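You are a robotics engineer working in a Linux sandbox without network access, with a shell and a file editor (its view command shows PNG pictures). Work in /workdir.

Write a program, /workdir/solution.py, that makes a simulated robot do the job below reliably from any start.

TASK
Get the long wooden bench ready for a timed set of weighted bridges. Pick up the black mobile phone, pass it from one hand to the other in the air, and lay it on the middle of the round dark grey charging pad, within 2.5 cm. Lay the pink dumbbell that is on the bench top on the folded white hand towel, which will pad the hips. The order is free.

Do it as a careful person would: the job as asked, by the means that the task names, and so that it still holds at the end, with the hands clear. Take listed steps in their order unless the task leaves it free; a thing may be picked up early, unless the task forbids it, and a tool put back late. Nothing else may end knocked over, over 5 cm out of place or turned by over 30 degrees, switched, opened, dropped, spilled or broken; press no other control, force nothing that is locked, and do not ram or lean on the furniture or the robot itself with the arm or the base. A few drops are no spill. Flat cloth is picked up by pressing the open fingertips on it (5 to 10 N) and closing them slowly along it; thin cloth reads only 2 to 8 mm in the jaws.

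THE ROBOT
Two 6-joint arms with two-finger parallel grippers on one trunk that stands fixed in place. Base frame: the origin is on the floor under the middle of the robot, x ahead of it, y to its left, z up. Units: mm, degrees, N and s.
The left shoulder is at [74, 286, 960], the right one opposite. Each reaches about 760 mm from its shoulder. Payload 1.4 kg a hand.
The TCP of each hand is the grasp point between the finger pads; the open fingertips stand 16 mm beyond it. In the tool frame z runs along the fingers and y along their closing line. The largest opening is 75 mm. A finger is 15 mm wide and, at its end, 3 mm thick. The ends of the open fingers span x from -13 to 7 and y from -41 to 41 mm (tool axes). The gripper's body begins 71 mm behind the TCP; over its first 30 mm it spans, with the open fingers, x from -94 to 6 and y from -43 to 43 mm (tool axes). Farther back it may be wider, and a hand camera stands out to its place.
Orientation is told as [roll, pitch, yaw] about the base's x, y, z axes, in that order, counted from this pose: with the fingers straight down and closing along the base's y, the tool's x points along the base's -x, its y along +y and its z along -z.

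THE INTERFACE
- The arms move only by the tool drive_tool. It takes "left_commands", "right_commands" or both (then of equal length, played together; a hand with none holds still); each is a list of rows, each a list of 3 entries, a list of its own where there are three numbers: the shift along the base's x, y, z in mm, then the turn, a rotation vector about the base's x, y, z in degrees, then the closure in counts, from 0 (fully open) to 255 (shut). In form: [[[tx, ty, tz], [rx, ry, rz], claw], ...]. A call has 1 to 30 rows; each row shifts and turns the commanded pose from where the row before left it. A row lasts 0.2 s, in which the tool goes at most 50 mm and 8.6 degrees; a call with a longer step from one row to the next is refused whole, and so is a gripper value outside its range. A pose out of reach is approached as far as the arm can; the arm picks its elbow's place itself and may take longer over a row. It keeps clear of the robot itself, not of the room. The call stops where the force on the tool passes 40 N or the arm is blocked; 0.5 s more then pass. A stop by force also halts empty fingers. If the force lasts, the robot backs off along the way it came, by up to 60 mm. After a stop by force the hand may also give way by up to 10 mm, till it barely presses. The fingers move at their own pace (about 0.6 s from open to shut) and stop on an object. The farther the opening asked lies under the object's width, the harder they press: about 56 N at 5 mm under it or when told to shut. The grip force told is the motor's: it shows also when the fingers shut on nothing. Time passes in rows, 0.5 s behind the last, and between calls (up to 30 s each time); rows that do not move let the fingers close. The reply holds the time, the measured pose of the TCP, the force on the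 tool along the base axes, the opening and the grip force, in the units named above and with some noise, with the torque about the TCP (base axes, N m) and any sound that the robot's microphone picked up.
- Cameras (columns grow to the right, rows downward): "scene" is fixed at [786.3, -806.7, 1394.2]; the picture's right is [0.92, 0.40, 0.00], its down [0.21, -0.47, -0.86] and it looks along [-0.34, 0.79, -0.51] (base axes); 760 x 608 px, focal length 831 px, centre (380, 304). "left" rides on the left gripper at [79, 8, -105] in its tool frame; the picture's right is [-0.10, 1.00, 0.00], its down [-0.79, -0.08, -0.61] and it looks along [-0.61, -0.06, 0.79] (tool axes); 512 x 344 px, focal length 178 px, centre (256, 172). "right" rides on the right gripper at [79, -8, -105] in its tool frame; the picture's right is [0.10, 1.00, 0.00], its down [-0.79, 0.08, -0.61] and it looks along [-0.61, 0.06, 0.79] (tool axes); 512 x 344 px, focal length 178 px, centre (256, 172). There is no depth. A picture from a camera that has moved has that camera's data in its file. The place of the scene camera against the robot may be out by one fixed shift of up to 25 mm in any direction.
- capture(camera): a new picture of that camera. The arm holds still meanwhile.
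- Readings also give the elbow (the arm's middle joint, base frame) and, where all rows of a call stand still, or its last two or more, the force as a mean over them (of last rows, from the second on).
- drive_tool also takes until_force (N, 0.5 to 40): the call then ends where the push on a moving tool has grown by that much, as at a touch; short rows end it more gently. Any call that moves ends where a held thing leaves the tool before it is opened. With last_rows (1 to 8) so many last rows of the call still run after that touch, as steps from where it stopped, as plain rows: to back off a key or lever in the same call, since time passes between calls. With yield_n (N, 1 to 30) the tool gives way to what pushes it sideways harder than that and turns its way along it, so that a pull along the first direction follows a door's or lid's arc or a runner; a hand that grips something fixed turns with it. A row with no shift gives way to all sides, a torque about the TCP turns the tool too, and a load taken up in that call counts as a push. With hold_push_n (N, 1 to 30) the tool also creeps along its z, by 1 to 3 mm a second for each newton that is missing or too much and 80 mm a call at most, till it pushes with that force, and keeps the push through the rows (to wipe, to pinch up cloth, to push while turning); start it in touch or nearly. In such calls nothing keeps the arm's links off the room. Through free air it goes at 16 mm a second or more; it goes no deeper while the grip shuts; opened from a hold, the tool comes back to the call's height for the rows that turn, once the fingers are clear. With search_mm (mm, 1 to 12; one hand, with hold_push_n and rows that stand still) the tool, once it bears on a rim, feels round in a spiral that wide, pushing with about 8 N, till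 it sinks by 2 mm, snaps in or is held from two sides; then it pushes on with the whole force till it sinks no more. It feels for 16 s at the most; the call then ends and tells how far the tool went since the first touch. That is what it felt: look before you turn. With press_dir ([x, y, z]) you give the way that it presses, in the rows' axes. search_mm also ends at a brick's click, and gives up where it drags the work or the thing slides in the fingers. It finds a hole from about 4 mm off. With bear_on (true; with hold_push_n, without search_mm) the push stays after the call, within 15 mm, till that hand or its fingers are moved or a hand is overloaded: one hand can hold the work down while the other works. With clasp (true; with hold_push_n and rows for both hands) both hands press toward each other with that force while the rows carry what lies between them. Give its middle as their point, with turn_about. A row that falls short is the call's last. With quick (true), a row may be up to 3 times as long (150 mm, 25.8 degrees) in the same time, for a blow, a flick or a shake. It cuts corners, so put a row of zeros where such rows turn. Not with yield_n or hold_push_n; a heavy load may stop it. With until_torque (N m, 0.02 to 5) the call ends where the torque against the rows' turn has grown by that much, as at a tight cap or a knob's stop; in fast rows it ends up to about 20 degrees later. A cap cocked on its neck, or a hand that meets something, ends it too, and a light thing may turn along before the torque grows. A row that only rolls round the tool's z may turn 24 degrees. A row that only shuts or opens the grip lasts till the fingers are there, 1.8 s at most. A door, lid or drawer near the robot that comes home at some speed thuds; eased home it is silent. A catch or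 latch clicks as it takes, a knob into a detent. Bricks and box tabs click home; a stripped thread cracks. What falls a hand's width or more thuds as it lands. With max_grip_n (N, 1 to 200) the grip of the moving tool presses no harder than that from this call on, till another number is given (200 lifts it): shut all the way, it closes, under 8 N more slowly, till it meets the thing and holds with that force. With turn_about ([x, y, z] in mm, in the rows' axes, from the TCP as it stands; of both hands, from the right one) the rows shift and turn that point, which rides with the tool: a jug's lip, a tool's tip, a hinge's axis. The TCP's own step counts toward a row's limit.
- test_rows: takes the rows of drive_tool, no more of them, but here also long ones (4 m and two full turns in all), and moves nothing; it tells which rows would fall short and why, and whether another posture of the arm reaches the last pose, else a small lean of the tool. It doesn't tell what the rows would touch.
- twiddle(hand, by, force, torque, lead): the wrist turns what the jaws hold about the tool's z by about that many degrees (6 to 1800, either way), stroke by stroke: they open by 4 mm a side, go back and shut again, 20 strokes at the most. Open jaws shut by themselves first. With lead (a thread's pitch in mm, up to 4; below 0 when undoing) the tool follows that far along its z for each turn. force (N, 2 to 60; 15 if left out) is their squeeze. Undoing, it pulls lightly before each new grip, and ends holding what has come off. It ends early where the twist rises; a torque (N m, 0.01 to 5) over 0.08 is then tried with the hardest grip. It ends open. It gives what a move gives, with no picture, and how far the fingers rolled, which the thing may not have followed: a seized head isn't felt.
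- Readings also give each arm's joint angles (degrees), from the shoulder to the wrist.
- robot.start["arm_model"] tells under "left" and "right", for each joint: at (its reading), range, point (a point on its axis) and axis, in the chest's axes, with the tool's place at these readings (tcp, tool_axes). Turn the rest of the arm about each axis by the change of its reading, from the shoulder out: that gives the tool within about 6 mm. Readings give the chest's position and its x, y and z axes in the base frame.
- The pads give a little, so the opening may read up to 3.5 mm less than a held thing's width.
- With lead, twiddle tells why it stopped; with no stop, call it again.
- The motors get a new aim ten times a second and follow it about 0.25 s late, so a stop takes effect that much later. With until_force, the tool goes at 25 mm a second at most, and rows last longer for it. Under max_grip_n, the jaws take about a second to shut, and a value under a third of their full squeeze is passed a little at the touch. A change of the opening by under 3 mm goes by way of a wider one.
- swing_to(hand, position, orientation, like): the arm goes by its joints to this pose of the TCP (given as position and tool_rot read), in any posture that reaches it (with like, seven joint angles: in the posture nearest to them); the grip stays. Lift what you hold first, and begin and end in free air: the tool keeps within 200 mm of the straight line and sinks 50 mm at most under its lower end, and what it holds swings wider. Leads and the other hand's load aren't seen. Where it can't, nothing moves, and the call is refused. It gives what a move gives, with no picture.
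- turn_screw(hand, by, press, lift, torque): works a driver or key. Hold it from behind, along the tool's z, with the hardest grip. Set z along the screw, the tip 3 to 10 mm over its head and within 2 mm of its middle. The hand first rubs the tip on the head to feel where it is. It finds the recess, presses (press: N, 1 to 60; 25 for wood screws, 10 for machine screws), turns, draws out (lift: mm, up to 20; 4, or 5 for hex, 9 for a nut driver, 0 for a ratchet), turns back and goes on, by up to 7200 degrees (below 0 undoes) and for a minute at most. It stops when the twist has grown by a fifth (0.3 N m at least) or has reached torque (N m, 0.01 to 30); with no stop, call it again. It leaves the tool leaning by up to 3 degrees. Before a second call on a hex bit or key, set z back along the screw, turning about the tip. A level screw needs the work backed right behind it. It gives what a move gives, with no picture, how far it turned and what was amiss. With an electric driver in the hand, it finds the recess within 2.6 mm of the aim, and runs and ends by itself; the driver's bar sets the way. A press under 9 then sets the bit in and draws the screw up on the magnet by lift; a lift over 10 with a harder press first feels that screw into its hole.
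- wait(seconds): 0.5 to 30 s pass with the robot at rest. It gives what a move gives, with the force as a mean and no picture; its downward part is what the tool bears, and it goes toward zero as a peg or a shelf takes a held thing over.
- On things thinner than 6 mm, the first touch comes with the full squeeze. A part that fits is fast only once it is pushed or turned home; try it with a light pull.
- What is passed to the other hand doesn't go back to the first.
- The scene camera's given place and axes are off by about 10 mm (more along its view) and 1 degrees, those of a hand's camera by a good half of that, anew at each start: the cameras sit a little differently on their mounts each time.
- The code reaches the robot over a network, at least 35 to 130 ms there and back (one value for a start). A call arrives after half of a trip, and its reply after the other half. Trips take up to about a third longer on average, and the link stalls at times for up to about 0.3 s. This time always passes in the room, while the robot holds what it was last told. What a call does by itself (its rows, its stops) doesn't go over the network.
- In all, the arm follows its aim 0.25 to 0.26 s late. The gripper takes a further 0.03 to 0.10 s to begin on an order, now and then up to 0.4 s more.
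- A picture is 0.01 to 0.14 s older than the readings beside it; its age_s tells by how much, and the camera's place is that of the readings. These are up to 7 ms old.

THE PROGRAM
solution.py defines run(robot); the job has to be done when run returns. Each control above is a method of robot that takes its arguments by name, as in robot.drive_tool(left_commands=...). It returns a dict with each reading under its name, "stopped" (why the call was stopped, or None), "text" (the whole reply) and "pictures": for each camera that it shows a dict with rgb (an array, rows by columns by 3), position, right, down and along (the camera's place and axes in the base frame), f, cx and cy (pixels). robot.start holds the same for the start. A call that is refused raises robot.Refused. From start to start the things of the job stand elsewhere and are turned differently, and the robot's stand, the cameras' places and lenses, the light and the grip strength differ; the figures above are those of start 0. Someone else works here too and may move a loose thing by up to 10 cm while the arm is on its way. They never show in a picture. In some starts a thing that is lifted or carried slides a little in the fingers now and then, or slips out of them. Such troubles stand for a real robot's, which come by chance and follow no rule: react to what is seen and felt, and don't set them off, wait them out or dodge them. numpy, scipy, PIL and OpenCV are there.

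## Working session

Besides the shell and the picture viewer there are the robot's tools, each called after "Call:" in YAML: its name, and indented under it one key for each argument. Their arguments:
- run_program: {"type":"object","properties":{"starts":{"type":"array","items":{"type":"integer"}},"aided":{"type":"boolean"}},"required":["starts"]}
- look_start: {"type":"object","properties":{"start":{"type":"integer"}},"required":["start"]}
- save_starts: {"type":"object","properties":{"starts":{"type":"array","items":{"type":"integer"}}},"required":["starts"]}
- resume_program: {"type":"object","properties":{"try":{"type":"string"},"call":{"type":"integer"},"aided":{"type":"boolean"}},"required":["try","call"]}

Start 0 reads:
time_s: 0.0
left_position: [268.1, 58.4, 996.1]
left_tool_rot: [-0.1, -0.6, -0.2]
left_force: [-0.1, 0.1, -0.5]
left_moment: [0.0, -0.04, 0.0]
left_width: 75.0
left_grasp_force: 0.1
left_joint angles: [43.9, 16.8, 0.0, 81.4, 81.3, 90.3, 43.8]
left_elbow: [130.1, 235.5, 1216.2]
right_position: [240.3, -488.0, 994.2]
right_tool_rot: [-0.7, -0.1, -0.1]
right_force: [-0.2, 0.4, -0.4]
right_moment: [0.04, 0.0, 0.01]
right_width: 75.2
right_grasp_force: 0.0
right_joint angles: [-39.7, 4.1, 0.0, 97.1, 78.3, 90.5, -39.6]
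right_elbow: [89.6, -323.0, 1221.9]
chest position: [-0.1, -0.2, 960.0]
chest axes: [[1.0, 0.0, 0.0], [0.0, 1.0, 0.0], [0.0, 0.0, 1.0]]
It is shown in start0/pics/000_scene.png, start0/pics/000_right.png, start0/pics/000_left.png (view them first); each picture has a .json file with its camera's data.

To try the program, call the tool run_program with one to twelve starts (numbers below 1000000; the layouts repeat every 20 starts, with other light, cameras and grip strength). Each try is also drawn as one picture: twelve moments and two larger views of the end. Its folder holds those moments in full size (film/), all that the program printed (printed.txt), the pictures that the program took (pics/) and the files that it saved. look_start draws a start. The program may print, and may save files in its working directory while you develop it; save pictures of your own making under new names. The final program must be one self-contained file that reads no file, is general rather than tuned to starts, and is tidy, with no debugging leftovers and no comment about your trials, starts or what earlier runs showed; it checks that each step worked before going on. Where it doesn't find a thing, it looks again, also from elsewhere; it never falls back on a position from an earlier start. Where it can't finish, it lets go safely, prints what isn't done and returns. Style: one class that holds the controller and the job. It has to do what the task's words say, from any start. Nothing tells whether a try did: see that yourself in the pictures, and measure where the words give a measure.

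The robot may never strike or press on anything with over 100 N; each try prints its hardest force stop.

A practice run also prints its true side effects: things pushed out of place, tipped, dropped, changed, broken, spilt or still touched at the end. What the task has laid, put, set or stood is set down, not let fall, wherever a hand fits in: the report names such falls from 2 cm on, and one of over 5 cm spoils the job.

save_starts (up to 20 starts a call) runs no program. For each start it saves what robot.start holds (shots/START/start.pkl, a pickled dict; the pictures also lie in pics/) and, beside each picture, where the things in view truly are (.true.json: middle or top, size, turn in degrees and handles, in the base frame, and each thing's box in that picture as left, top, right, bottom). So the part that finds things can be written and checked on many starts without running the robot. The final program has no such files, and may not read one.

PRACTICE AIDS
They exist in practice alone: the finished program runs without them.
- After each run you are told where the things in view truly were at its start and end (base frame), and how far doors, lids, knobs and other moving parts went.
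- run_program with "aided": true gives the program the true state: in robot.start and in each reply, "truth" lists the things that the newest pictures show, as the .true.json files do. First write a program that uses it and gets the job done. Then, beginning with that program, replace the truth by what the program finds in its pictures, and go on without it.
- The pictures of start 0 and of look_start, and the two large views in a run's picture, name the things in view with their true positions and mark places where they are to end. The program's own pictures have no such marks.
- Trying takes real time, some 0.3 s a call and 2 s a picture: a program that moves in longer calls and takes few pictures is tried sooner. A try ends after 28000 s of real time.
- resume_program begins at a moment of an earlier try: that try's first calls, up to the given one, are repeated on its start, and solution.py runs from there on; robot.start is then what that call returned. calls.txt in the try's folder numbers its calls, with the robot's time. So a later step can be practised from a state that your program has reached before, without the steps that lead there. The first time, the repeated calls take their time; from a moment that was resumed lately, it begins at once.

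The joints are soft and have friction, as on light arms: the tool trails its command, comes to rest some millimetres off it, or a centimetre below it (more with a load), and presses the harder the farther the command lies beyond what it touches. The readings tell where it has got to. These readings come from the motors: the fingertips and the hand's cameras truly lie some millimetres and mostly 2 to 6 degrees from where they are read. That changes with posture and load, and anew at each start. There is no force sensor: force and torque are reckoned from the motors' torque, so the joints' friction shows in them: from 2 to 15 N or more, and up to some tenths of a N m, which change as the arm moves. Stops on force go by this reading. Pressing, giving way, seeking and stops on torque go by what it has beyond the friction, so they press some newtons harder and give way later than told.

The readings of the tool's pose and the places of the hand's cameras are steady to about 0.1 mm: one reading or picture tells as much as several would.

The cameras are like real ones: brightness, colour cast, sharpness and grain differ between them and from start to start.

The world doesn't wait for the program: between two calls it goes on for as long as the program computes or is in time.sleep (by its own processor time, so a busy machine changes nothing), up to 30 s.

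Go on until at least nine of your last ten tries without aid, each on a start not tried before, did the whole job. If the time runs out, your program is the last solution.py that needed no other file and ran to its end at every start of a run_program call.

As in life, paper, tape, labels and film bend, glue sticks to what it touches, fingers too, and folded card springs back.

```bash
cd /workdir; ls -laR . | head -50; cat start0/pics/*.json; nproc; free -g; python3 -V; pip list 2>/dev/null
```

```text
.:
total 16
drwxr-xr-x  4 agent agent 4096 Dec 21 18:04 .
drwxr-xr-x 22 root  root  4096 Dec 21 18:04 ..
drwxr-xr-x  2 agent agent 4096 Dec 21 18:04 pics
drwxr-xr-x  3 agent agent 4096 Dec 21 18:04 start0

./pics:
total 8
drwxr-xr-x 2 agent agent 4096 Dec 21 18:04 .
drwxr-xr-x 4 agent agent 4096 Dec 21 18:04 ..

./start0:
total 12
drwxr-xr-x 3 agent agent 4096 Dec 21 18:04 .
drwxr-xr-x 4 agent agent 4096 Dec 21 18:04 ..
drwxr-xr-x 2 agent agent 4096 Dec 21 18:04 pics

./start0/pics:
total 1204
drwxr-xr-x 2 agent agent   4096 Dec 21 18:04 .
drwxr-xr-x 3 agent agent   4096 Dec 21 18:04 ..
-rw-r--r-- 1 agent agent    193 Jan  1  1970 000_left.json
-rw-r--r-- 1 agent agent 293334 Jan  1  1970 000_left.png
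-rw-r--r-- 1 agent agent    196 Jan  1  1970 000_right.json
-rw-r--r-- 1 agent agent 245626 Jan  1  1970 000_right.png
-rw-r--r-- 1 agent agent    195 Jan  1  1970 000_scene.json
-rw-r--r-- 1 agent agent 671695 Jan  1  1970 000_scene.png
{"position": [188.3, 66.8, 1099.5], "right": [0.1009, 0.9949, 0.0], "down": [0.7811, -0.0792, 0.6194], "along": [0.6163, -0.0625, -0.7851], "f": 178.5, "cx": 256.0, "cy": 172.0, "age_s": 0.024}{"position": [160.6, -494.4, 1099.4], "right": [-0.0955, 0.9954, -0.0112], "down": [0.7866, 0.0824, 0.6118], "along": [0.61, 0.0497, -0.7909], "f": 178.5, "cx": 256.0, "cy": 172.0, "age_s": 0.029}{"position": [786.3, -806.7, 1394.2], "right": [0.9158, 0.4015, 0.0], "down": [0.2062, -0.4704, -0.858], "along": [-0.3445, 0.7858, -0.5136], "f": 830.9, "cx": 380.0, "cy": 304.0, "age_s": 0.094}2
               total        used        free      shared  buff/cache   available
Mem:               3           0           3           0           0           3
Swap:              0           0           0
Python 3.13.15
```

View /workdir/start0/pics/000_scene.png

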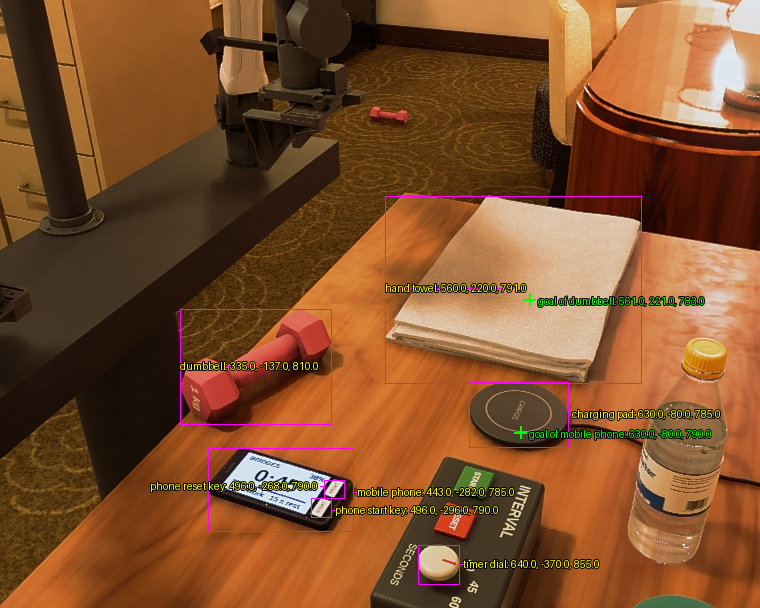

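View /workdir/start0/pics/000_right.png

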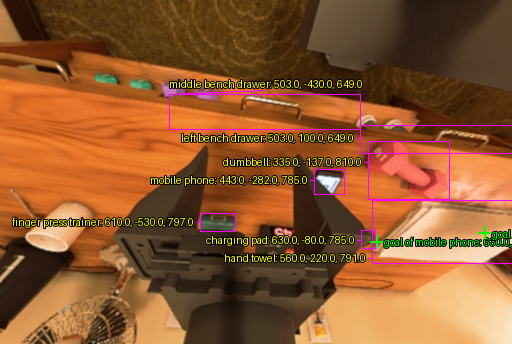

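View /workdir/start0/pics/000_left.png

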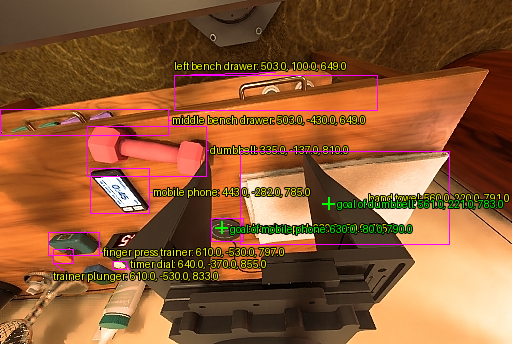

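Call:
save_starts:
  starts: [0,1,2,3,4,5,6,7,8,9,10,11,12,13,14,15,16,17,18,19]

```text
shots/0: start.pkl, pics/000_scene.true.json, pics/000_right.true.json, pics/000_left.true.json
shots/1: start.pkl, pics/000_scene.true.json, pics/000_right.true.json, pics/000_left.true.json
shots/2: start.pkl, pics/000_scene.true.json, pics/000_right.true.json, pics/000_left.true.json
shots/3: start.pkl, pics/000_scene.true.json, pics/000_right.true.json, pics/000_left.true.json
shots/4: start.pkl, pics/000_scene.true.json, pics/000_right.true.json, pics/000_left.true.json
shots/5: start.pkl, pics/000_scene.true.json, pics/000_right.true.json, pics/000_left.true.json
shots/6: start.pkl, pics/000_scene.true.json, pics/000_right.true.json, pics/000_left.true.json
shots/7: start.pkl, pics/000_scene.true.json, pics/000_right.true.json, pics/000_left.true.json
shots/8: start.pkl, pics/000_scene.true.json, pics/000_right.true.json, pics/000_left.true.json
shots/9: start.pkl, pics/000_scene.true.json, pics/000_right.true.json, pics/000_left.true.json
shots/10: start.pkl, pics/000_scene.true.json, pics/000_right.true.json, pics/000_left.true.json
shots/11: start.pkl, pics/000_scene.true.json, pics/000_right.true.json, pics/000_left.true.json
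shots/12: start.pkl, pics/000_scene.true.json, pics/000_right.true.json, pics/000_left.true.json
shots/13: start.pkl, pics/000_scene.true.json, pics/000_right.true.json, pics/000_left.true.json
shots/14: start.pkl, pics/000_scene.true.json, pics/000_right.true.json, pics/000_left.true.json
shots/15: start.pkl, pics/000_scene.true.json, pics/000_right.true.json, pics/000_left.true.json
shots/16: start.pkl, pics/000_scene.true.json, pics/000_right.true.json, pics/000_left.true.json
shots/17: start.pkl, pics/000_scene.true.json, pics/000_right.true.json, pics/000_left.true.json
shots/18: start.pkl, pics/000_scene.true.json, pics/000_right.true.json, pics/000_left.true.json
shots/19: start.pkl, pics/000_scene.true.json, pics/000_right.true.json, pics/000_left.true.json
```

```bash
cd /workdir; ls -R shots/0; cat shots/0/pics/000_scene.true.json; echo; python3 -c "
import pickle,numpy as np
d=pickle.load(open('shots/0/start.pkl','rb'))
for k,v in d.items():
    if k=='pictures':
        for c,p in v.items(): print(c,{a:(b if a!='rgb' else b.shape) for a,b in p.items()})
    else: print(k,repr(v))
"; python3 -c "
import numpy, scipy, cv2, PIL; print(numpy.__version__, scipy.__version__, cv2.__version__, PIL.__version__)"; python3 -c "import matplotlib"; python3 -c "import sklearn"; python3 -c "import torch"; which gcc g++ cc
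```

```text
shots/0:
pics
start.pkl

shots/0/pics:
000_left.json
000_left.png
000_left.true.json
000_right.json
000_right.png
000_right.true.json
000_scene.json
000_scene.png
000_scene.true.json
{"time_s": 0.0, "things": [{"name": "mobile phone", "centre": [443.0, -282.0, 785.0], "size": [134.0, 67.0, 10.0], "yaw": 0.0, "tilt": 0, "foot_top_z": [780.0, 790.0], "box": [208, 448, 353, 531]}, {"name": "charging pad", "top": [630.0, -80.0, 790.0], "size": [90.0, 90.0], "yaw": 0.0}, {"name": "dumbbell", "centre": [335.0, -137.0, 810.0], "size": [178.0, 69.0, 60.0], "yaw": -110.0, "tilt": 0, "foot_top_z": [780.0, 840.0], "box": [180, 309, 331, 424]}, {"name": "hand towel", "centre": [560.0, 220.0, 791.0], "corners": [[684.0, 431.0, 789.0], [436.0, 436.0, 796.0], [434.0, 4.0, 783.0], [683.0, 8.0, 783.0]], "top_z": 808.0, "box": [385, 196, 641, 383]}, {"name": "phone start key", "centre": [496.0, -296.0, 790.0], "handles": [[496.0, -296.0, 791.0]], "moves": "slides", "axis": [0.0, 0.0, -1.0], "now": -0.0, "shut_open": [0.0, 1.0], "box": [311, 498, 331, 517]}, {"name": "phone reset key", "centre": [496.0, -268.0, 790.0], "handles": [[496.0, -268.0, 791.0]], "moves": "slides", "axis": [0.0, 0.0, -1.0], "now": -0.0, "shut_open": [0.0, 1.0], "box": [324, 480, 344, 498]}, {"name": "trainer plunger", "centre": [610.0, -530.0, 833.0], "handles": [[610.0, -530.0, 845.0]], "moves": "slides", "axis": [0.0, 0.0, -1.0], "now": -0.0, "shut_open": [0.0, 15.0]}, {"name": "finger press trainer", "centre": [610.0, -530.0, 797.0], "size": [75.0, 95.0, 34.0], "yaw": 0.0, "tilt": 0, "foot_top_z": [780.0, 814.0]}, {"name": "left bench drawer", "centre": [503.0, 100.0, 649.0], "handles": [[279.0, 100.0, 670.0]], "moves": "slides", "axis": [-1.0, 0.0, 0.0], "now": 0.0, "shut_open": [0.0, 360.0]}, {"name":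 "middle bench drawer", "centre": [503.0, -430.0, 649.0], "handles": [[279.0, -430.0, 670.0]], "moves": "slides", "axis": [-1.0, 0.0, 0.0], "now": 0.0, "shut_open": [0.0, 360.0]}, {"name": "timer dial", "centre": [640.0, -370.0, 855.0], "handles": [[640.0, -370.0, 858.0]], "moves": "turns", "axis": [0.0, 0.0, -1.0], "pivot": [640.0, -370.0, 842.0], "now": -0.0, "shut_open": [-45.0, 45.0], "box": [418, 545, 459, 584]}, {"name": "charging pad", "centre": [630.0, -80.0, 785.0], "size": [108.0, 108.0, 10.0], "yaw": 0.0, "tilt": 0, "foot_top_z": [780.0, 790.0], "box": [469, 382, 568, 447]}]}
stopped None
text 'time_s: 0.0\nleft_position: [268.1, 58.4, 996.1]\nleft_tool_rot: [-0.1, -0.6, -0.2]\nleft_force: [-0.1, 0.1, -0.5]\nleft_moment: [0.0, -0.04, 0.0]\nleft_width: 75.0\nleft_grasp_force: 0.1\nleft_joint angles: [43.9, 16.8, 0.0, 81.4, 81.3, 90.3, 43.8]\nleft_elbow: [130.1, 235.5, 1216.2]\nright_position: [240.3, -488.0, 994.2]\nright_tool_rot: [-0.7, -0.1, -0.1]\nright_force: [-0.2, 0.4, -0.4]\nright_moment: [0.04, 0.0, 0.01]\nright_width: 75.2\nright_grasp_force: 0.0\nright_joint angles: [-39.7, 4.1, 0.0, 97.1, 78.3, 90.5, -39.6]\nright_elbow: [89.6, -323.0, 1221.9]\nchest position: [-0.1, -0.2, 960.0]\nchest axes: [[1.0, 0.0, 0.0], [0.0, 1.0, 0.0], [0.0, 0.0, 1.0]]'
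time_s 0.0
left_position [268.1, 58.4, 996.1]
left_tool_rot [-0.1, -0.6, -0.2]
left_force [-0.1, 0.1, -0.5]
left_moment [0.0, -0.04, 0.0]
left_width 75.0
left_grasp_force 0.1
left_joint angles [43.9, 16.8, 0.0, 81.4, 81.3, 90.3, 43.8]
left_elbow [130.1, 235.5, 1216.2]
right_position [240.3, -488.0, 994.2]
right_tool_rot [-0.7, -0.1, -0.1]
right_force [-0.2, 0.4, -0.4]
right_moment [0.04, 0.0, 0.01]
right_width 75.2
right_grasp_force 0.0
right_joint angles [-39.7, 4.1, 0.0, 97.1, 78.3, 90.5, -39.6]
right_elbow [89.6, -323.0, 1221.9]
chest position [-0.1, -0.2, 960.0]
chest axes [[1.0, 0.0, 0.0], [0.0, 1.0, 0.0], [0.0, 0.0, 1.0]]
scene {'position': array([ 786.3, -806.7, 1394.2]), 'right': array([0.9158, 0.4015, 0.    ]), 'down': array([ 0.2062, -0.4704, -0.858 ]), 'along': array([-0.3445,  0.7858, -0.5136]), 'f': 830.9, 'cx': 380.0, 'cy': 304.0, 'age_s': 0.094, 'rgb': (608, 760, 3)}
right {'position': array([ 160.6, -494.4, 1099.4]), 'right': array([-0.0955,  0.9954, -0.0112]), 'down': array([0.7866, 0.0824, 0.6118]), 'along': array([ 0.61  ,  0.0497, -0.7909]), 'f': 178.5, 'cx': 256.0, 'cy': 172.0, 'age_s': 0.029, 'rgb': (344, 512, 3)}
left {'position': array([ 188.3,   66.8, 1099.5]), 'right': array([0.1009, 0.9949, 0.    ]), 'down': array([ 0.7811, -0.0792,  0.6194]), 'along': array([ 0.6163, -0.0625, -0.7851]), 'f': 178.5, 'cx': 256.0, 'cy': 172.0, 'age_s': 0.024, 'rgb': (344, 512, 3)}
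arm_model {'left': {'at': [43.94, 16.79, 0.0, 81.45, 81.3, 90.32, 43.78], 'range': [[-148.0, 173.0], [-88.0, 118.0], [0.0, 0.0], [2.0, 175.0], [-88.0, 88.0], [2.0, 178.0], [-118.0, 118.0]], 'point': [[60.0, 300.0, -40.9], [74.4, 286.1, 0.0], [74.4, 286.1, 0.0], [129.3, 233.2, 252.7], [310.1, 59.0, 277.0], [339.0, 31.2, 203.3], [310.9, 58.5, 167.7]], 'axis': [[0.0, 0.0, -1.0], [0.6939, 0.7201, 0.0], [0.0, 0.0, 0.0], [0.6939, 0.7201, 0.0], [0.6939, 0.7201, 0.0], [0.72, -0.6939, 0.0081], [-0.0096, 0.0016, 1.0]], 'slides': [False, False, False, False, False, False, False], 'tcp': [268.1, 58.4, 36.3], 'tool_axes': [[-1.0, 0.0027, -0.0096], [0.0028, 1.0, -0.0016], [0.0096, -0.0016, -1.0]]}, 'right': {'at': [-39.7, 4.09, 0.0, 97.1, 78.34, 90.48, -39.62], 'range': [[-148.0, 173.0], [-88.0, 118.0], [0.0, 0.0], [2.0, 175.0], [-88.0, 88.0], [2.0, 178.0], [-118.0, 118.0]], 'point': [[60.0, -300.0, -40.9], [75.4, -312.8, 0.0], [75.4, -312.8, 0.0], [89.9, -324.8, 263.3], [283.8, -485.8, 274.6], [314.6, -511.4, 201.0], [284.2, -486.6, 165.3]], 'axis': [[0.0, 0.0, 1.0], [0.6388, 0.7694, 0.0], [0.0, 0.0, 0.0], [0.6388, 0.7694, 0.0], [0.6388, 0.7694, 0.0], [-0.7693, 0.6388, -0.0083], [0.001, -0.0118, -0.9999]], 'slides': [False, False, False, False, False, False, False], 'tcp': [240.4, -488.1, 34.3], 'tool_axes': [[-1.0, 0.0015, -0.001], [0.0015, 0.9999, -0.0118], [0.001, -0.0118, -0.9999]]}}
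2.3.5 1.16.1 4.12.0 12.3.0Traceback (most recent call last):
  File "<string>", line 1, in <module>
    import matplotlib
ModuleNotFoundError: No module named 'matplotlib'
Traceback (most recent call last):
  File "<string>", line 1, in <module>
    import sklearn
ModuleNotFoundError: No module named 'sklearn'
Traceback (most recent call last):
  File "<string>", line 1, in <module>
    import torch
ModuleNotFoundError: No module named 'torch'
which: no gcc in (/usr/local/sbin:/usr/local/bin:/usr/sbin:/usr/bin:/sbin:/bin)
which: no g++ in (/usr/local/sbin:/usr/local/bin:/usr/sbin:/usr/bin:/sbin:/bin)
which: no cc in (/usr/local/sbin:/usr/local/bin:/usr/sbin:/usr/bin:/sbin:/bin)
```

```bash
cd /workdir; mkdir -p dev out; cat > dev/overview.py <<'E'
import pickle, json, numpy as np, cv2
ims=[]
for s in range(20):
    d=pickle.load(open(f'shots/{s}/start.pkl','rb'))
    im=d['pictures']['scene']['rgb'][:,:,::-1].copy()
    cv2.putText(im,str(s),(10,40),0,1.4,(0,255,0),3)
    ims.append(cv2.resize(im,(570,456),interpolation=cv2.INTER_AREA))
    t=json.load(open(f'shots/{s}/pics/000_scene.true.json'))['things']
    o={}
    for x in t: o.setdefault(x['name'],x)
    def f(n):
        x=o.get(n)
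        if x is None: return None
        return (x.get('centre') or x.get('top'), x.get('yaw'), x.get('size'))
    print(s,'ph',f('mobile phone'),'pad',f('charging pad'),'db',f('dumbbell'),'tw',f('hand towel')[0])
    print('    ',d['left_position'],d['right_position'],d['chest position'],d['pictures']['scene']['position'],d['pictures']['scene']['f'], d['pictures']['left']['f'], d['left_tool_rot'], d['right_tool_rot'])
for k in range(0,20,6):
    g=ims[k:k+6]
    while len(g)<6: g.append(np.zeros_like(ims[0]))
    cv2.imwrite(f'out/ov{k}.jpg',np.vstack([np.hstack(g[:3]),np.hstack(g[3:])]))
E
python3 dev/overview.py
```

```text
0 ph ([443.0, -282.0, 785.0], 0.0, [134.0, 67.0, 10.0]) pad ([630.0, -80.0, 790.0], 0.0, [90.0, 90.0]) db ([335.0, -137.0, 810.0], -110.0, [178.0, 69.0, 60.0]) tw [560.0, 220.0, 791.0]
     [268.1, 58.4, 996.1] [240.3, -488.0, 994.2] [-0.1, -0.2, 960.0] [ 786.3 -806.7 1394.2] 830.9 178.5 [-0.1, -0.6, -0.2] [-0.7, -0.1, -0.1]
1 ph ([451.0, -234.0, 785.0], 0.0, [134.0, 67.0, 10.0]) pad ([580.0, -80.0, 790.0], 0.0, [90.0, 90.0]) db ([373.0, -88.0, 810.0], 177.0, [178.0, 69.0, 60.0]) tw [510.0, 220.0, 791.0]
     [264.1, 67.6, 996.8] [247.3, -480.4, 994.7] [0.1, 0.0, 960.0] [ 365.9 -637.4 1656.5] 834.4 178.5 [-0.6, -0.1, -0.1] [-0.8, 0.2, -0.1]
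2 ph ([550.0, -182.0, 785.0], 0.0, [134.0, 67.0, 10.0]) pad ([630.0, -80.0, 790.0], 0.0, [90.0, 90.0]) db ([355.0, 37.0, 810.0], 62.0, [178.0, 69.0, 60.0]) tw [560.0, 220.0, 791.0]
     [298.5, 146.5, 996.5] [261.1, -463.8, 994.5] [-0.0, 0.1, 960.1] [ 751.8  288.7 1681.3] 617.5 178.5 [-0.7, 0.1, -0.1] [-0.4, 0.5, 0.0]
3 ph ([442.0, -162.0, 785.0], 0.0, [134.0, 67.0, 10.0]) pad ([630.0, -30.0, 790.0], 0.0, [90.0, 90.0]) db ([376.0, -19.0, 810.0], -156.0, [178.0, 69.0, 60.0]) tw [560.0, 270.0, 791.0]
     [249.8, 105.9, 1020.4] [267.9, -460.2, 994.1] [0.0, 0.1, 960.1] [ 714.1 -577.9 1676.9] 835.2 178.5 [-0.6, 0.3, -0.3] [-0.8, 0.1, -0.4]
4 ph ([392.0, -205.0, 785.0], 0.0, [134.0, 67.0, 10.0]) pad ([630.0, 20.0, 790.0], 0.0, [90.0, 90.0]) db ([424.0, 24.0, 810.0], 25.0, [178.0, 69.0, 60.0]) tw [560.0, 320.0, 791.0]
     [299.9, 144.9, 994.2] [272.9, -447.8, 993.5] [0.0, 0.1, 959.9] [ 684.1 -622.3 1636.8] 756.4 178.5 [-0.6, 0.2, -0.2] [-0.7, 0.1, -0.2]
5 ph ([349.0, -167.0, 785.0], 0.0, [134.0, 67.0, 10.0]) pad ([630.0, -80.0, 790.0], 0.0, [90.0, 90.0]) db ([514.0, -114.0, 810.0], 98.0, [178.0, 69.0, 60.0]) tw [560.0, 220.0, 791.0]
     [260.0, 81.9, 996.3] [306.2, -142.0, 999.7] [-0.0, 0.1, 960.0] [ 552.5 -529.8 1550.7] 665.7 178.5 [-0.4, 0.0, -0.1] [0.5, -1.3, 0.1]
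6 ph ([307.0, -198.0, 785.0], 0.0, [134.0, 67.0, 10.0]) pad ([580.0, -30.0, 790.0], 0.0, [90.0, 90.0]) db ([406.0, -8.0, 810.0], -10.0, [178.0, 69.0, 60.0]) tw [510.0, 270.0, 791.0]
     [295.5, 153.1, 996.3] [264.5, -458.4, 1027.0] [-0.2, 0.1, 960.2] [ 629.7  406.8 1673.4] 605.3 178.5 [-0.4, 0.0, -0.2] [-0.6, -0.2, -0.2]
7 ph ([419.0, 57.0, 785.0], 45.0, [134.0, 67.0, 10.0]) pad ([502.0, 318.0, 790.0], 45.0, [90.0, 90.0]) db ([279.0, 199.0, 810.0], 137.0, [178.0, 69.0, 60.0]) tw [240.0, 481.0, 791.0]
     [244.8, 358.5, 995.1] [393.9, -298.7, 884.4] [0.2, 0.1, 959.9] [ 654.9 -385.5 1582.9] 831.7 178.5 [0.4, 0.1, -0.5] [0.4, 0.7, 0.3]
8 ph ([294.0, -104.0, 785.0], 0.0, [134.0, 67.0, 10.0]) pad ([580.0, -30.0, 790.0], 0.0, [90.0, 90.0]) db ([329.0, 55.0, 810.0], 100.0, [178.0, 69.0, 60.0]) tw [510.0, 270.0, 791.0]
     [294.3, 156.1, 996.4] [264.0, -66.6, 996.2] [-0.1, -0.0, 960.0] [ 751.2 -843.2 1573.8] 835.2 178.5 [-0.5, 0.0, -0.1] [-0.6, 0.2, 0.1]
9 ph ([436.0, -231.0, 785.0], 0.0, [134.0, 67.0, 10.0]) pad ([630.0, -80.0, 790.0], 0.0, [90.0, 90.0]) db ([433.0, -55.0, 810.0], -7.0, [178.0, 69.0, 60.0]) tw [560.0, 220.0, 791.0]
     [303.7, 134.7, 996.9] [251.0, -475.5, 993.8] [-0.0, -0.0, 960.0] [ 807.8 -598.6 1597.6] 787.8 178.5 [-0.6, 0.0, -0.3] [-0.6, 0.1, -0.1]
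10 ph ([494.0, -138.0, 785.0], 0.0, [134.0, 67.0, 10.0]) pad ([630.0, -30.0, 790.0], 0.0, [90.0, 90.0]) db ([357.0, -11.0, 810.0], -80.0, [178.0, 69.0, 60.0]) tw [560.0, 270.0, 791.0]
     [290.3, 163.3, 996.3] [267.8, -453.1, 993.0] [-0.1, 0.1, 960.2] [ 667.5 -658.4 1620.9] 835.2 178.5 [-0.5, 0.0, -0.1] [-0.6, 0.0, -0.1]
11 ph ([442.0, -318.0, 785.0], 0.0, [134.0, 67.0, 10.0]) pad ([630.0, -130.0, 790.0], 0.0, [90.0, 90.0]) db ([429.0, -214.0, 810.0], -177.0, [178.0, 69.0, 60.0]) tw [560.0, 170.0, 791.0]
     [267.8, 57.3, 996.9] [328.7, -217.8, 996.4] [-0.2, -0.0, 960.0] [ 443.9 -667.1 1479.7] 697.1 178.5 [0.0, -0.4, -0.2] [0.5, -0.1, 0.0]
12 ph ([488.0, -214.0, 785.0], 0.0, [134.0, 67.0, 10.0]) pad ([630.0, -80.0, 790.0], 0.0, [90.0, 90.0]) db ([361.0, -100.0, 810.0], 158.0, [178.0, 69.0, 60.0]) tw [560.0, 220.0, 791.0]
     [310.8, 121.9, 996.9] [248.3, -478.5, 995.7] [0.1, -0.0, 960.0] [ 874.7 -877.  1844.2] 835.2 178.5 [-0.5, 0.0, 0.0] [-0.7, 0.1, -0.4]
13 ph ([315.0, -245.0, 785.0], 0.0, [134.0, 67.0, 10.0]) pad ([580.0, -30.0, 790.0], 0.0, [90.0, 90.0]) db ([290.0, 49.0, 810.0], 110.0, [178.0, 69.0, 60.0]) tw [510.0, 270.0, 791.0]
     [307.1, 129.0, 996.4] [256.9, -90.5, 996.2] [0.2, 0.0, 960.0] [ 843.2 -239.1 1627.5] 692.1 178.5 [-0.4, -0.1, -0.1] [0.6, -0.1, 0.0]
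14 ph ([459.0, -220.0, 785.0], 0.0, [134.0, 67.0, 10.0]) pad ([630.0, -80.0, 790.0], 0.0, [90.0, 90.0]) db ([465.0, -88.0, 810.0], -22.0, [178.0, 69.0, 60.0]) tw [560.0, 220.0, 791.0]
     [261.9, 79.2, 996.2] [248.2, -474.9, 1029.7] [-0.0, -0.1, 959.9] [ 800.7  525.  1425.8] 710.2 178.5 [0.1, -0.3, -0.1] [-0.7, 0.1, -0.4]
15 ph ([360.0, -171.0, 785.0], 0.0, [134.0, 67.0, 10.0]) pad ([630.0, -30.0, 790.0], 0.0, [90.0, 90.0]) db ([438.0, -53.0, 810.0], -171.0, [178.0, 69.0, 60.0]) tw [560.0, 270.0, 791.0]
     [295.7, 157.5, 996.0] [307.5, -130.5, 997.3] [-0.0, 0.0, 959.9] [ 763.9  455.2 1582.6] 606.2 178.5 [0.2, -0.5, 0.1] [0.3, -0.6, 0.1]
16 ph ([422.0, -222.0, 785.0], 0.0, [134.0, 67.0, 10.0]) pad ([630.0, -80.0, 790.0], 0.0, [90.0, 90.0]) db ([460.0, -74.0, 810.0], -21.0, [178.0, 69.0, 60.0]) tw [560.0, 220.0, 791.0]
     [307.2, 127.1, 996.6] [286.0, -169.9, 995.6] [-0.1, -0.1, 959.8] [ 850.3  396.4 1522.2] 624.5 178.5 [-0.5, 0.0, -0.2] [0.3, 0.1, 0.2]
17 ph ([434.0, 235.0, 785.0], 45.0, [134.0, 67.0, 10.0]) pad ([537.0, 424.0, 790.0], 45.0, [90.0, 90.0]) db ([313.0, 250.0, 810.0], -132.0, [178.0, 69.0, 60.0]) tw [275.0, 587.0, 791.0]
     [242.5, 312.1, 995.7] [396.1, -302.2, 884.5] [-0.0, 0.0, 959.8] [1002.2 -166.4 1567.8] 835.2 178.5 [0.4, -0.5, -0.5] [-0.4, 0.1, 0.1]
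18 ph ([434.0, -217.0, 785.0], 0.0, [134.0, 67.0, 10.0]) pad ([630.0, -80.0, 790.0], 0.0, [90.0, 90.0]) db ([328.0, -30.0, 810.0], 108.0, [178.0, 69.0, 60.0]) tw [560.0, 220.0, 791.0]
     [307.1, 124.7, 995.5] [254.9, -473.6, 995.7] [0.1, 0.1, 960.0] [ 888.5  198.7 1657.5] 592.5 178.5 [0.4, 0.7, -0.2] [-0.7, 0.0, -0.5]
19 ph ([324.0, -176.0, 785.0], 0.0, [134.0, 67.0, 10.0]) pad ([580.0, -80.0, 790.0], 0.0, [90.0, 90.0]) db ([369.0, -59.0, 810.0], -5.0, [178.0, 69.0, 60.0]) tw [510.0, 220.0, 791.0]
     [313.2, 115.2, 997.1] [245.8, -116.1, 1031.5] [0.1, -0.0, 959.9] [ 821.8 -841.  1605.7] 835.2 178.5 [-0.8, -0.4, -0.2] [0.4, 0.2, 0.1]
```

View /workdir/out/ov0.jpg

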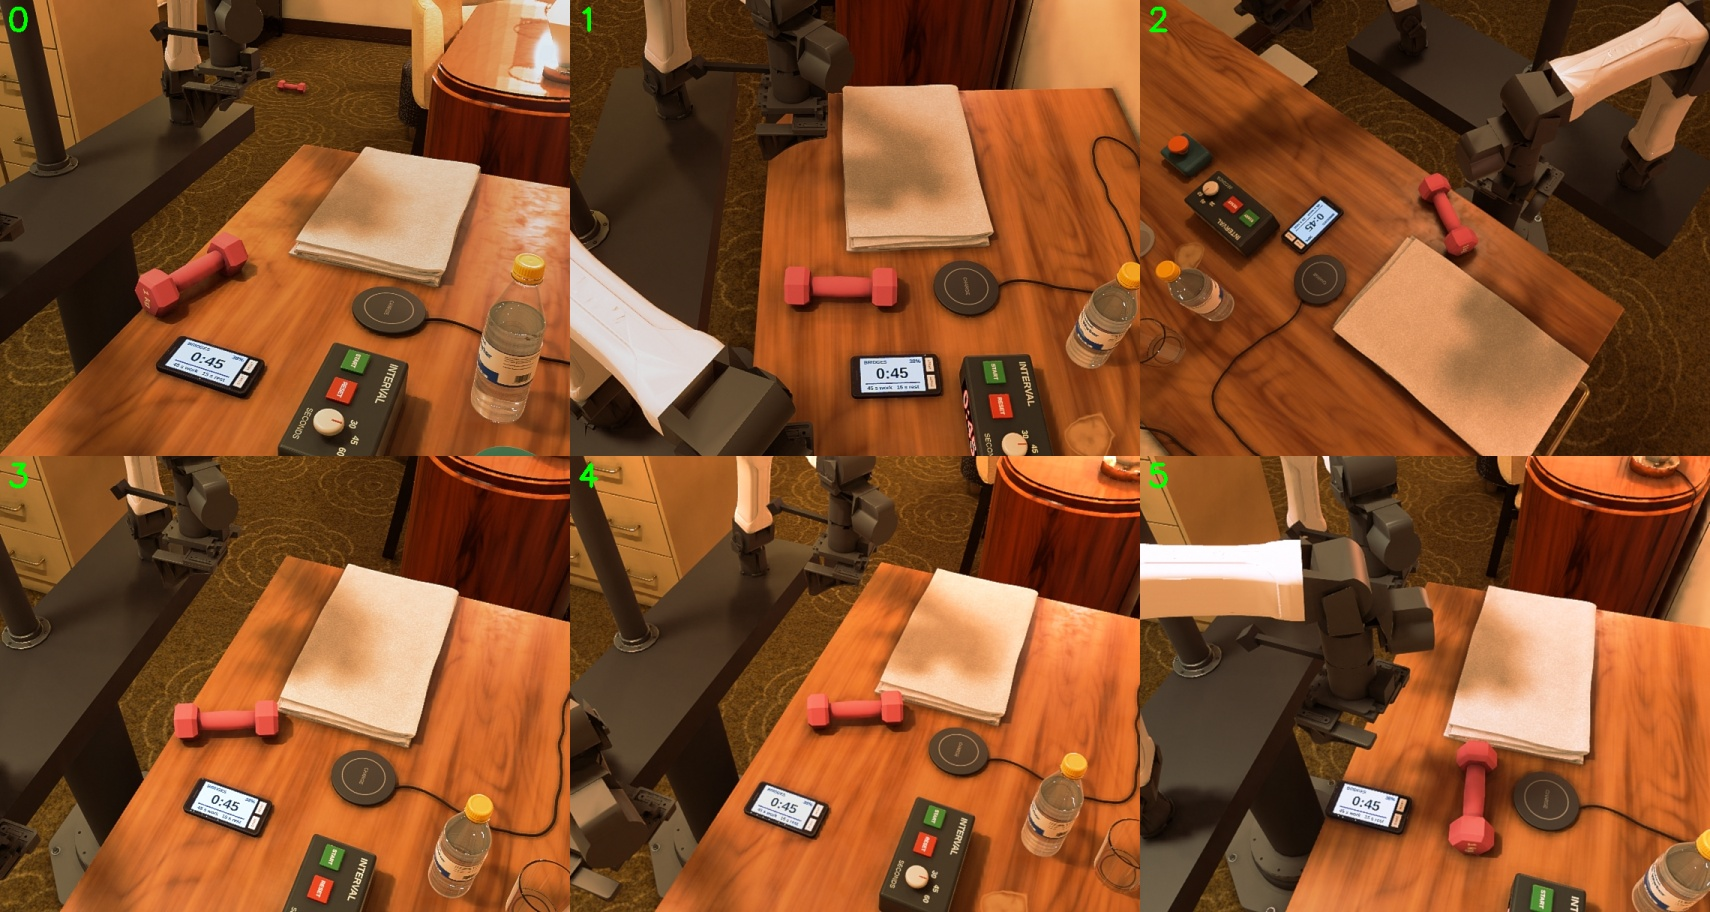

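View /workdir/out/ov6.jpg

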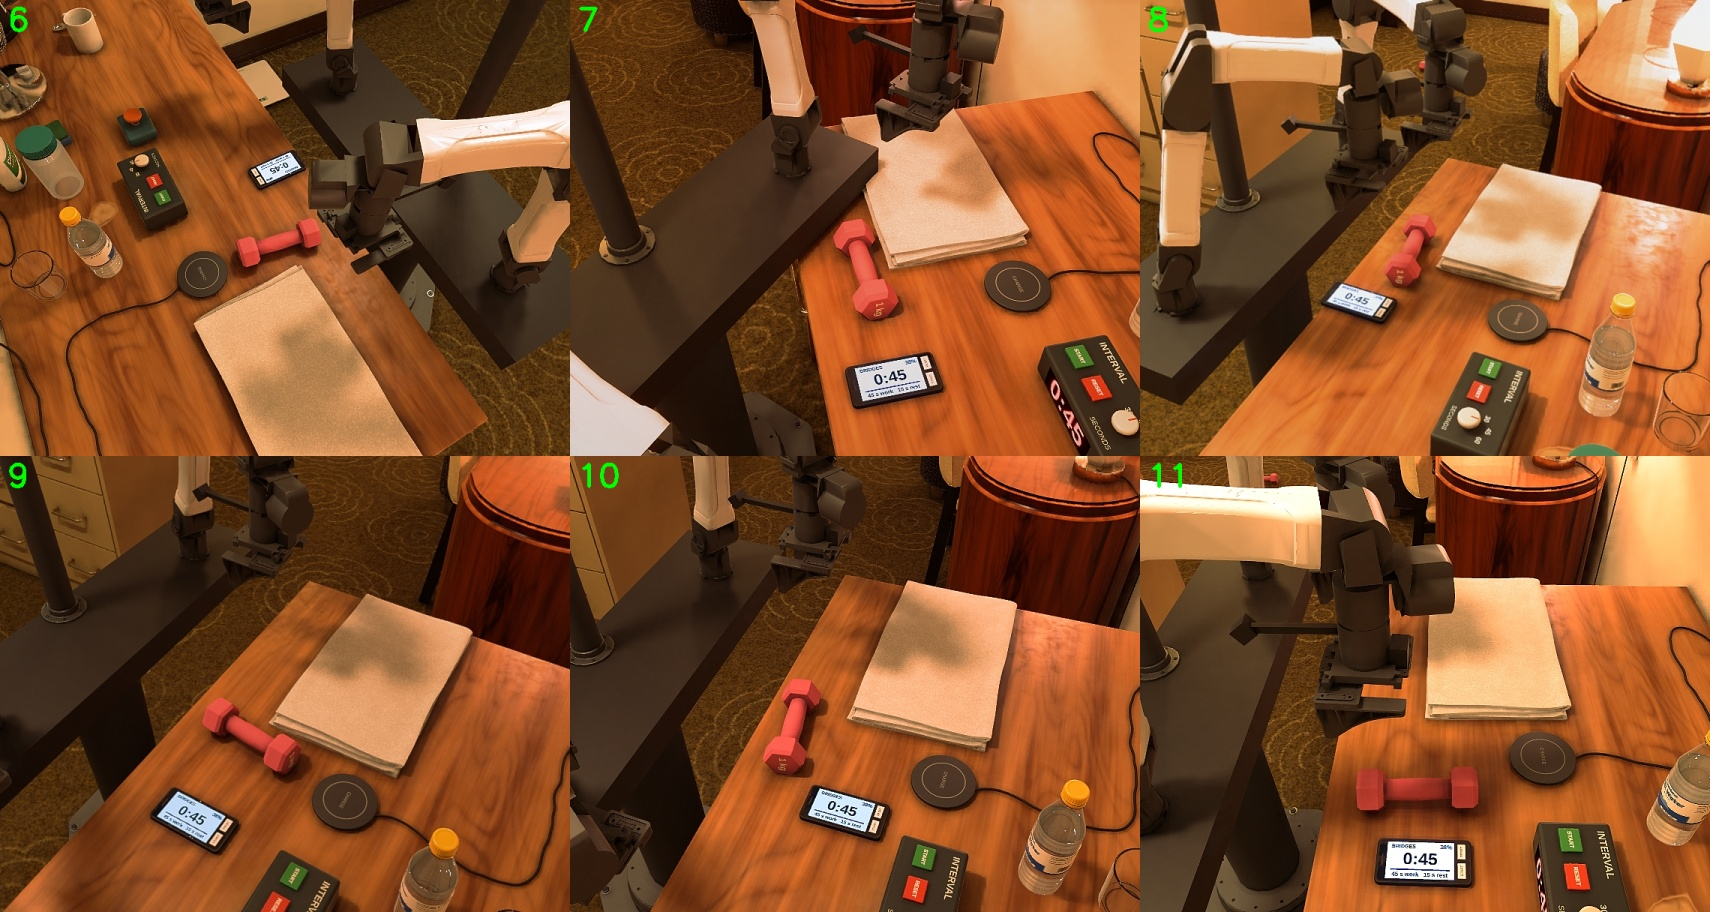

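View /workdir/out/ov12.jpg

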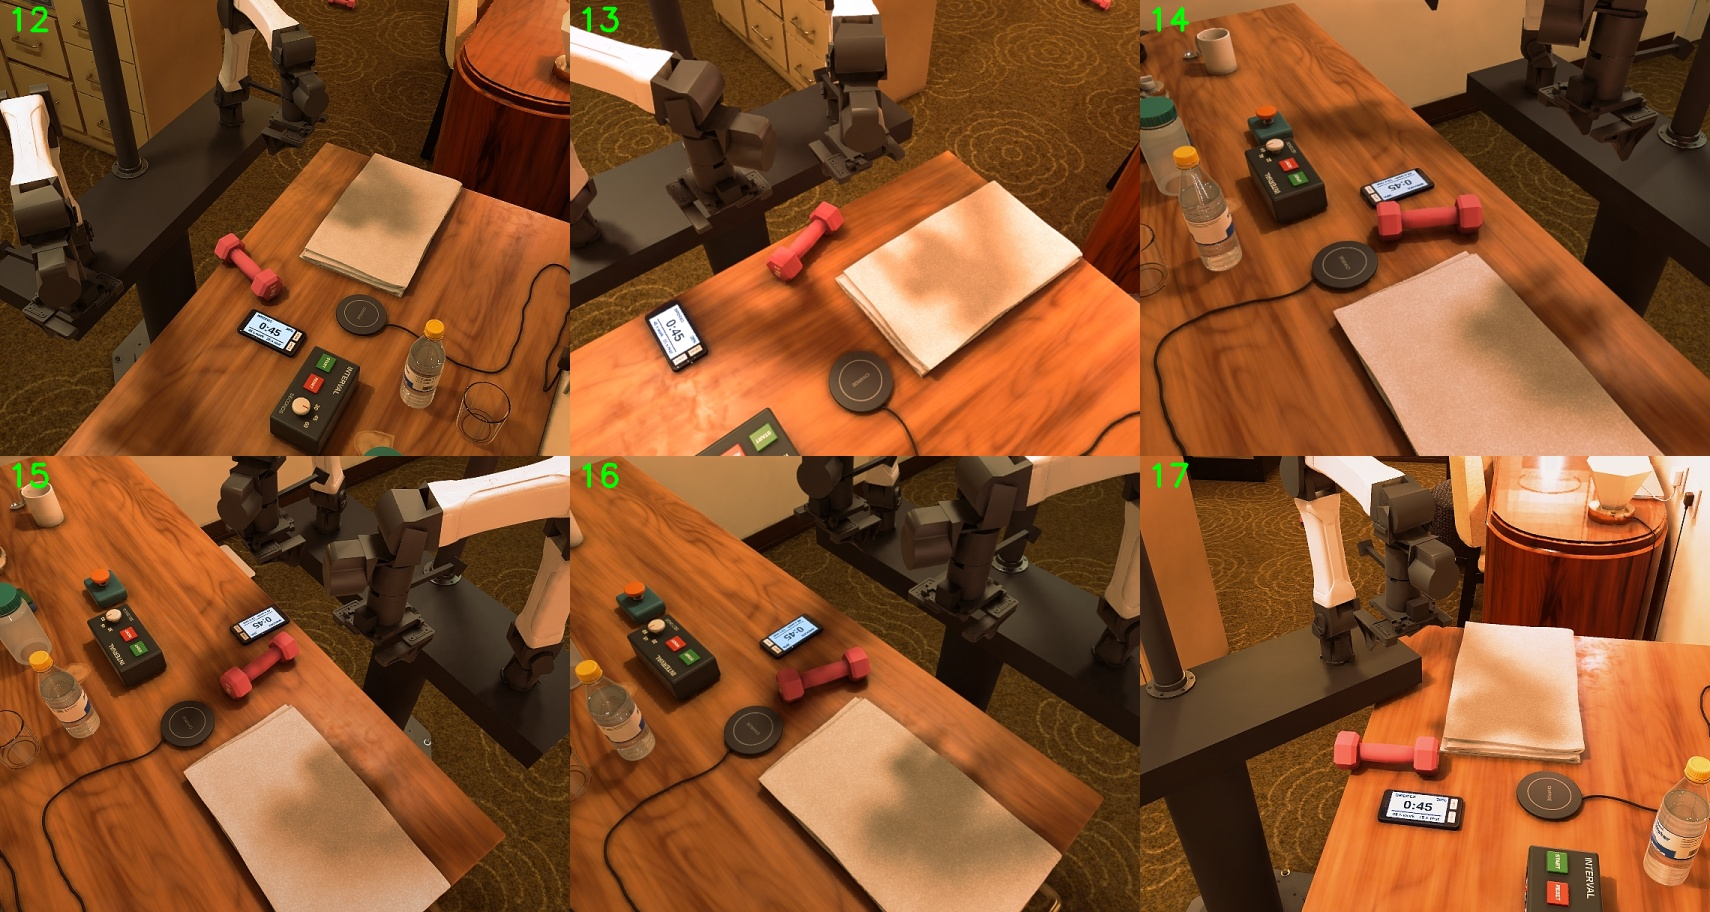

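View /workdir/out/ov18.jpg

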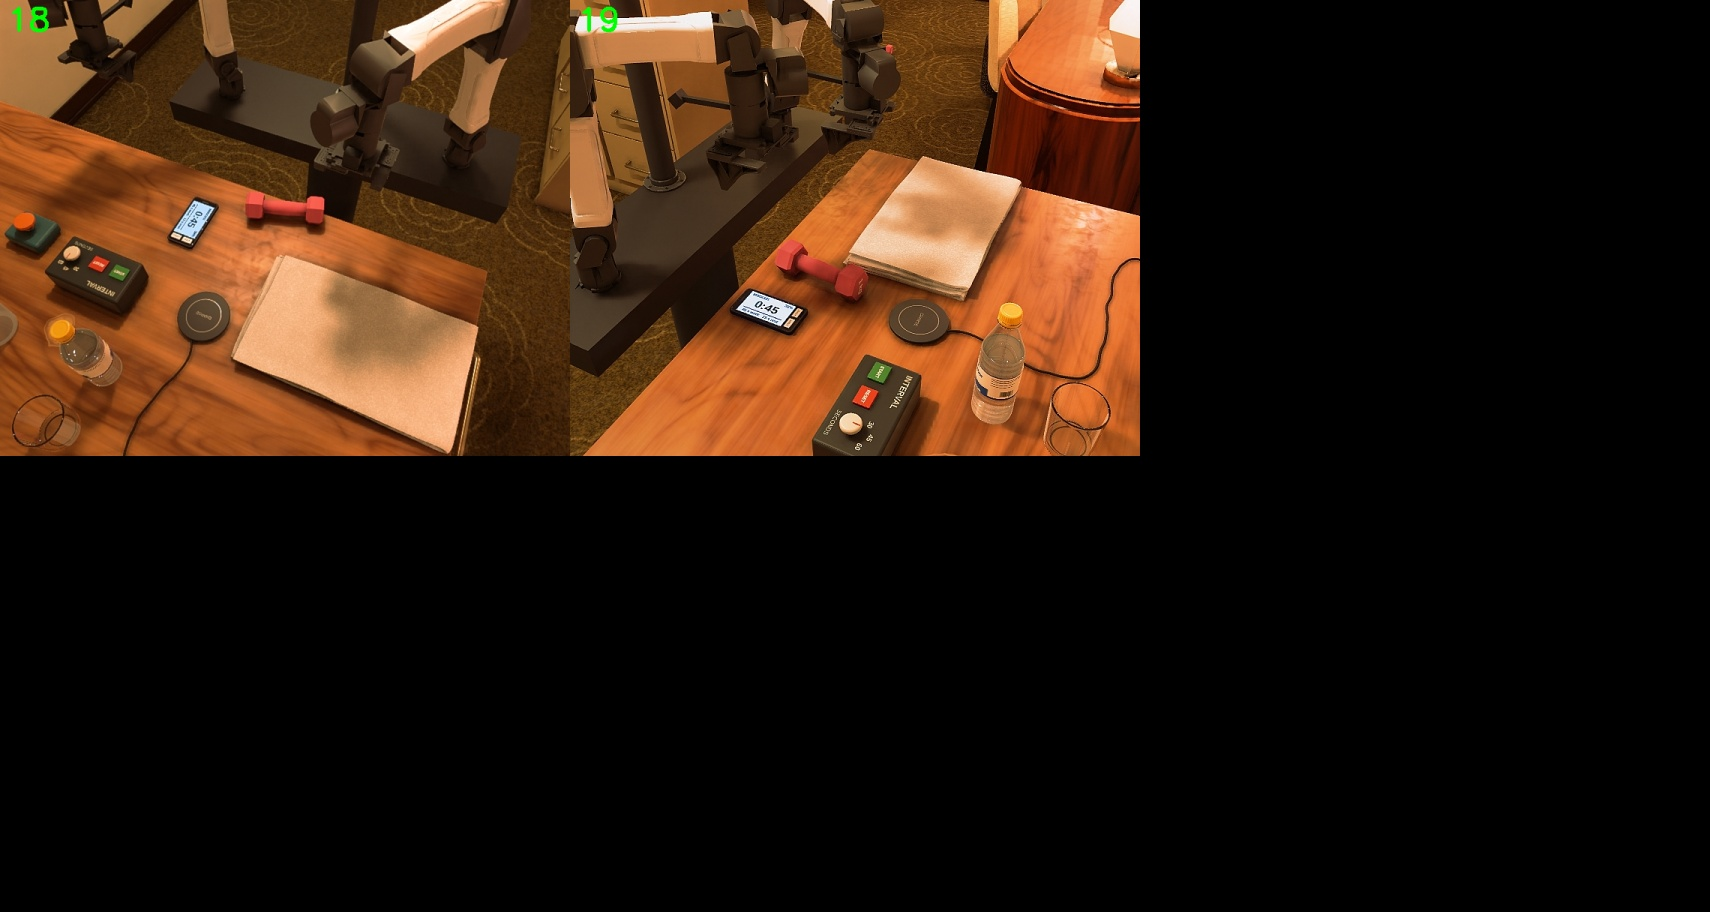

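```bash
cd /workdir; cat > dev/ov2.py <<'E'
import pickle, json, numpy as np, cv2
ims=[]
for s in [0,5,7,8,13,19]:
    d=pickle.load(open(f'shots/{s}/start.pkl','rb'))
    for c in ['left','right']:
        im=d['pictures'][c]['rgb'][:,:,::-1].copy()
        cv2.putText(im,f'{s}{c}',(10,30),0,1,(0,255,0),2)
        ims.append(im)
cv2.imwrite('out/h.jpg',np.vstack([np.hstack(ims[k:k+3]) for k in range(0,12,3)]),[1,92])
cr=[]
for s,b in [(5,(180,60,420,400)),(11,(100,20,440,400)),(8,(200,0,480,280)),(19,(110,0,460,270))]:
    d=pickle.load(open(f'shots/{s}/start.pkl','rb'))
    im=d['pictures']['scene']['rgb'][b[1]:b[3],b[0]:b[2],::-1]
    im=(255*(im/255.)**0.55).astype(np.uint8)
    f=600/im.shape[0]
    cr.append(cv2.resize(im,None,fx=f,fy=f,interpolation=cv2.INTER_CUBIC)[:600])
a=np.hstack(cr[:2]);b=np.hstack(cr[2:])
w=max(a.shape[1],b.shape[1])
cv2.imwrite('out/g.jpg',np.vstack([np.pad(x,((0,0),(0,w-x.shape[1]),(0,0))) for x in (a,b)]))
E
python3 dev/ov2.py
```

```text
(no output)
```

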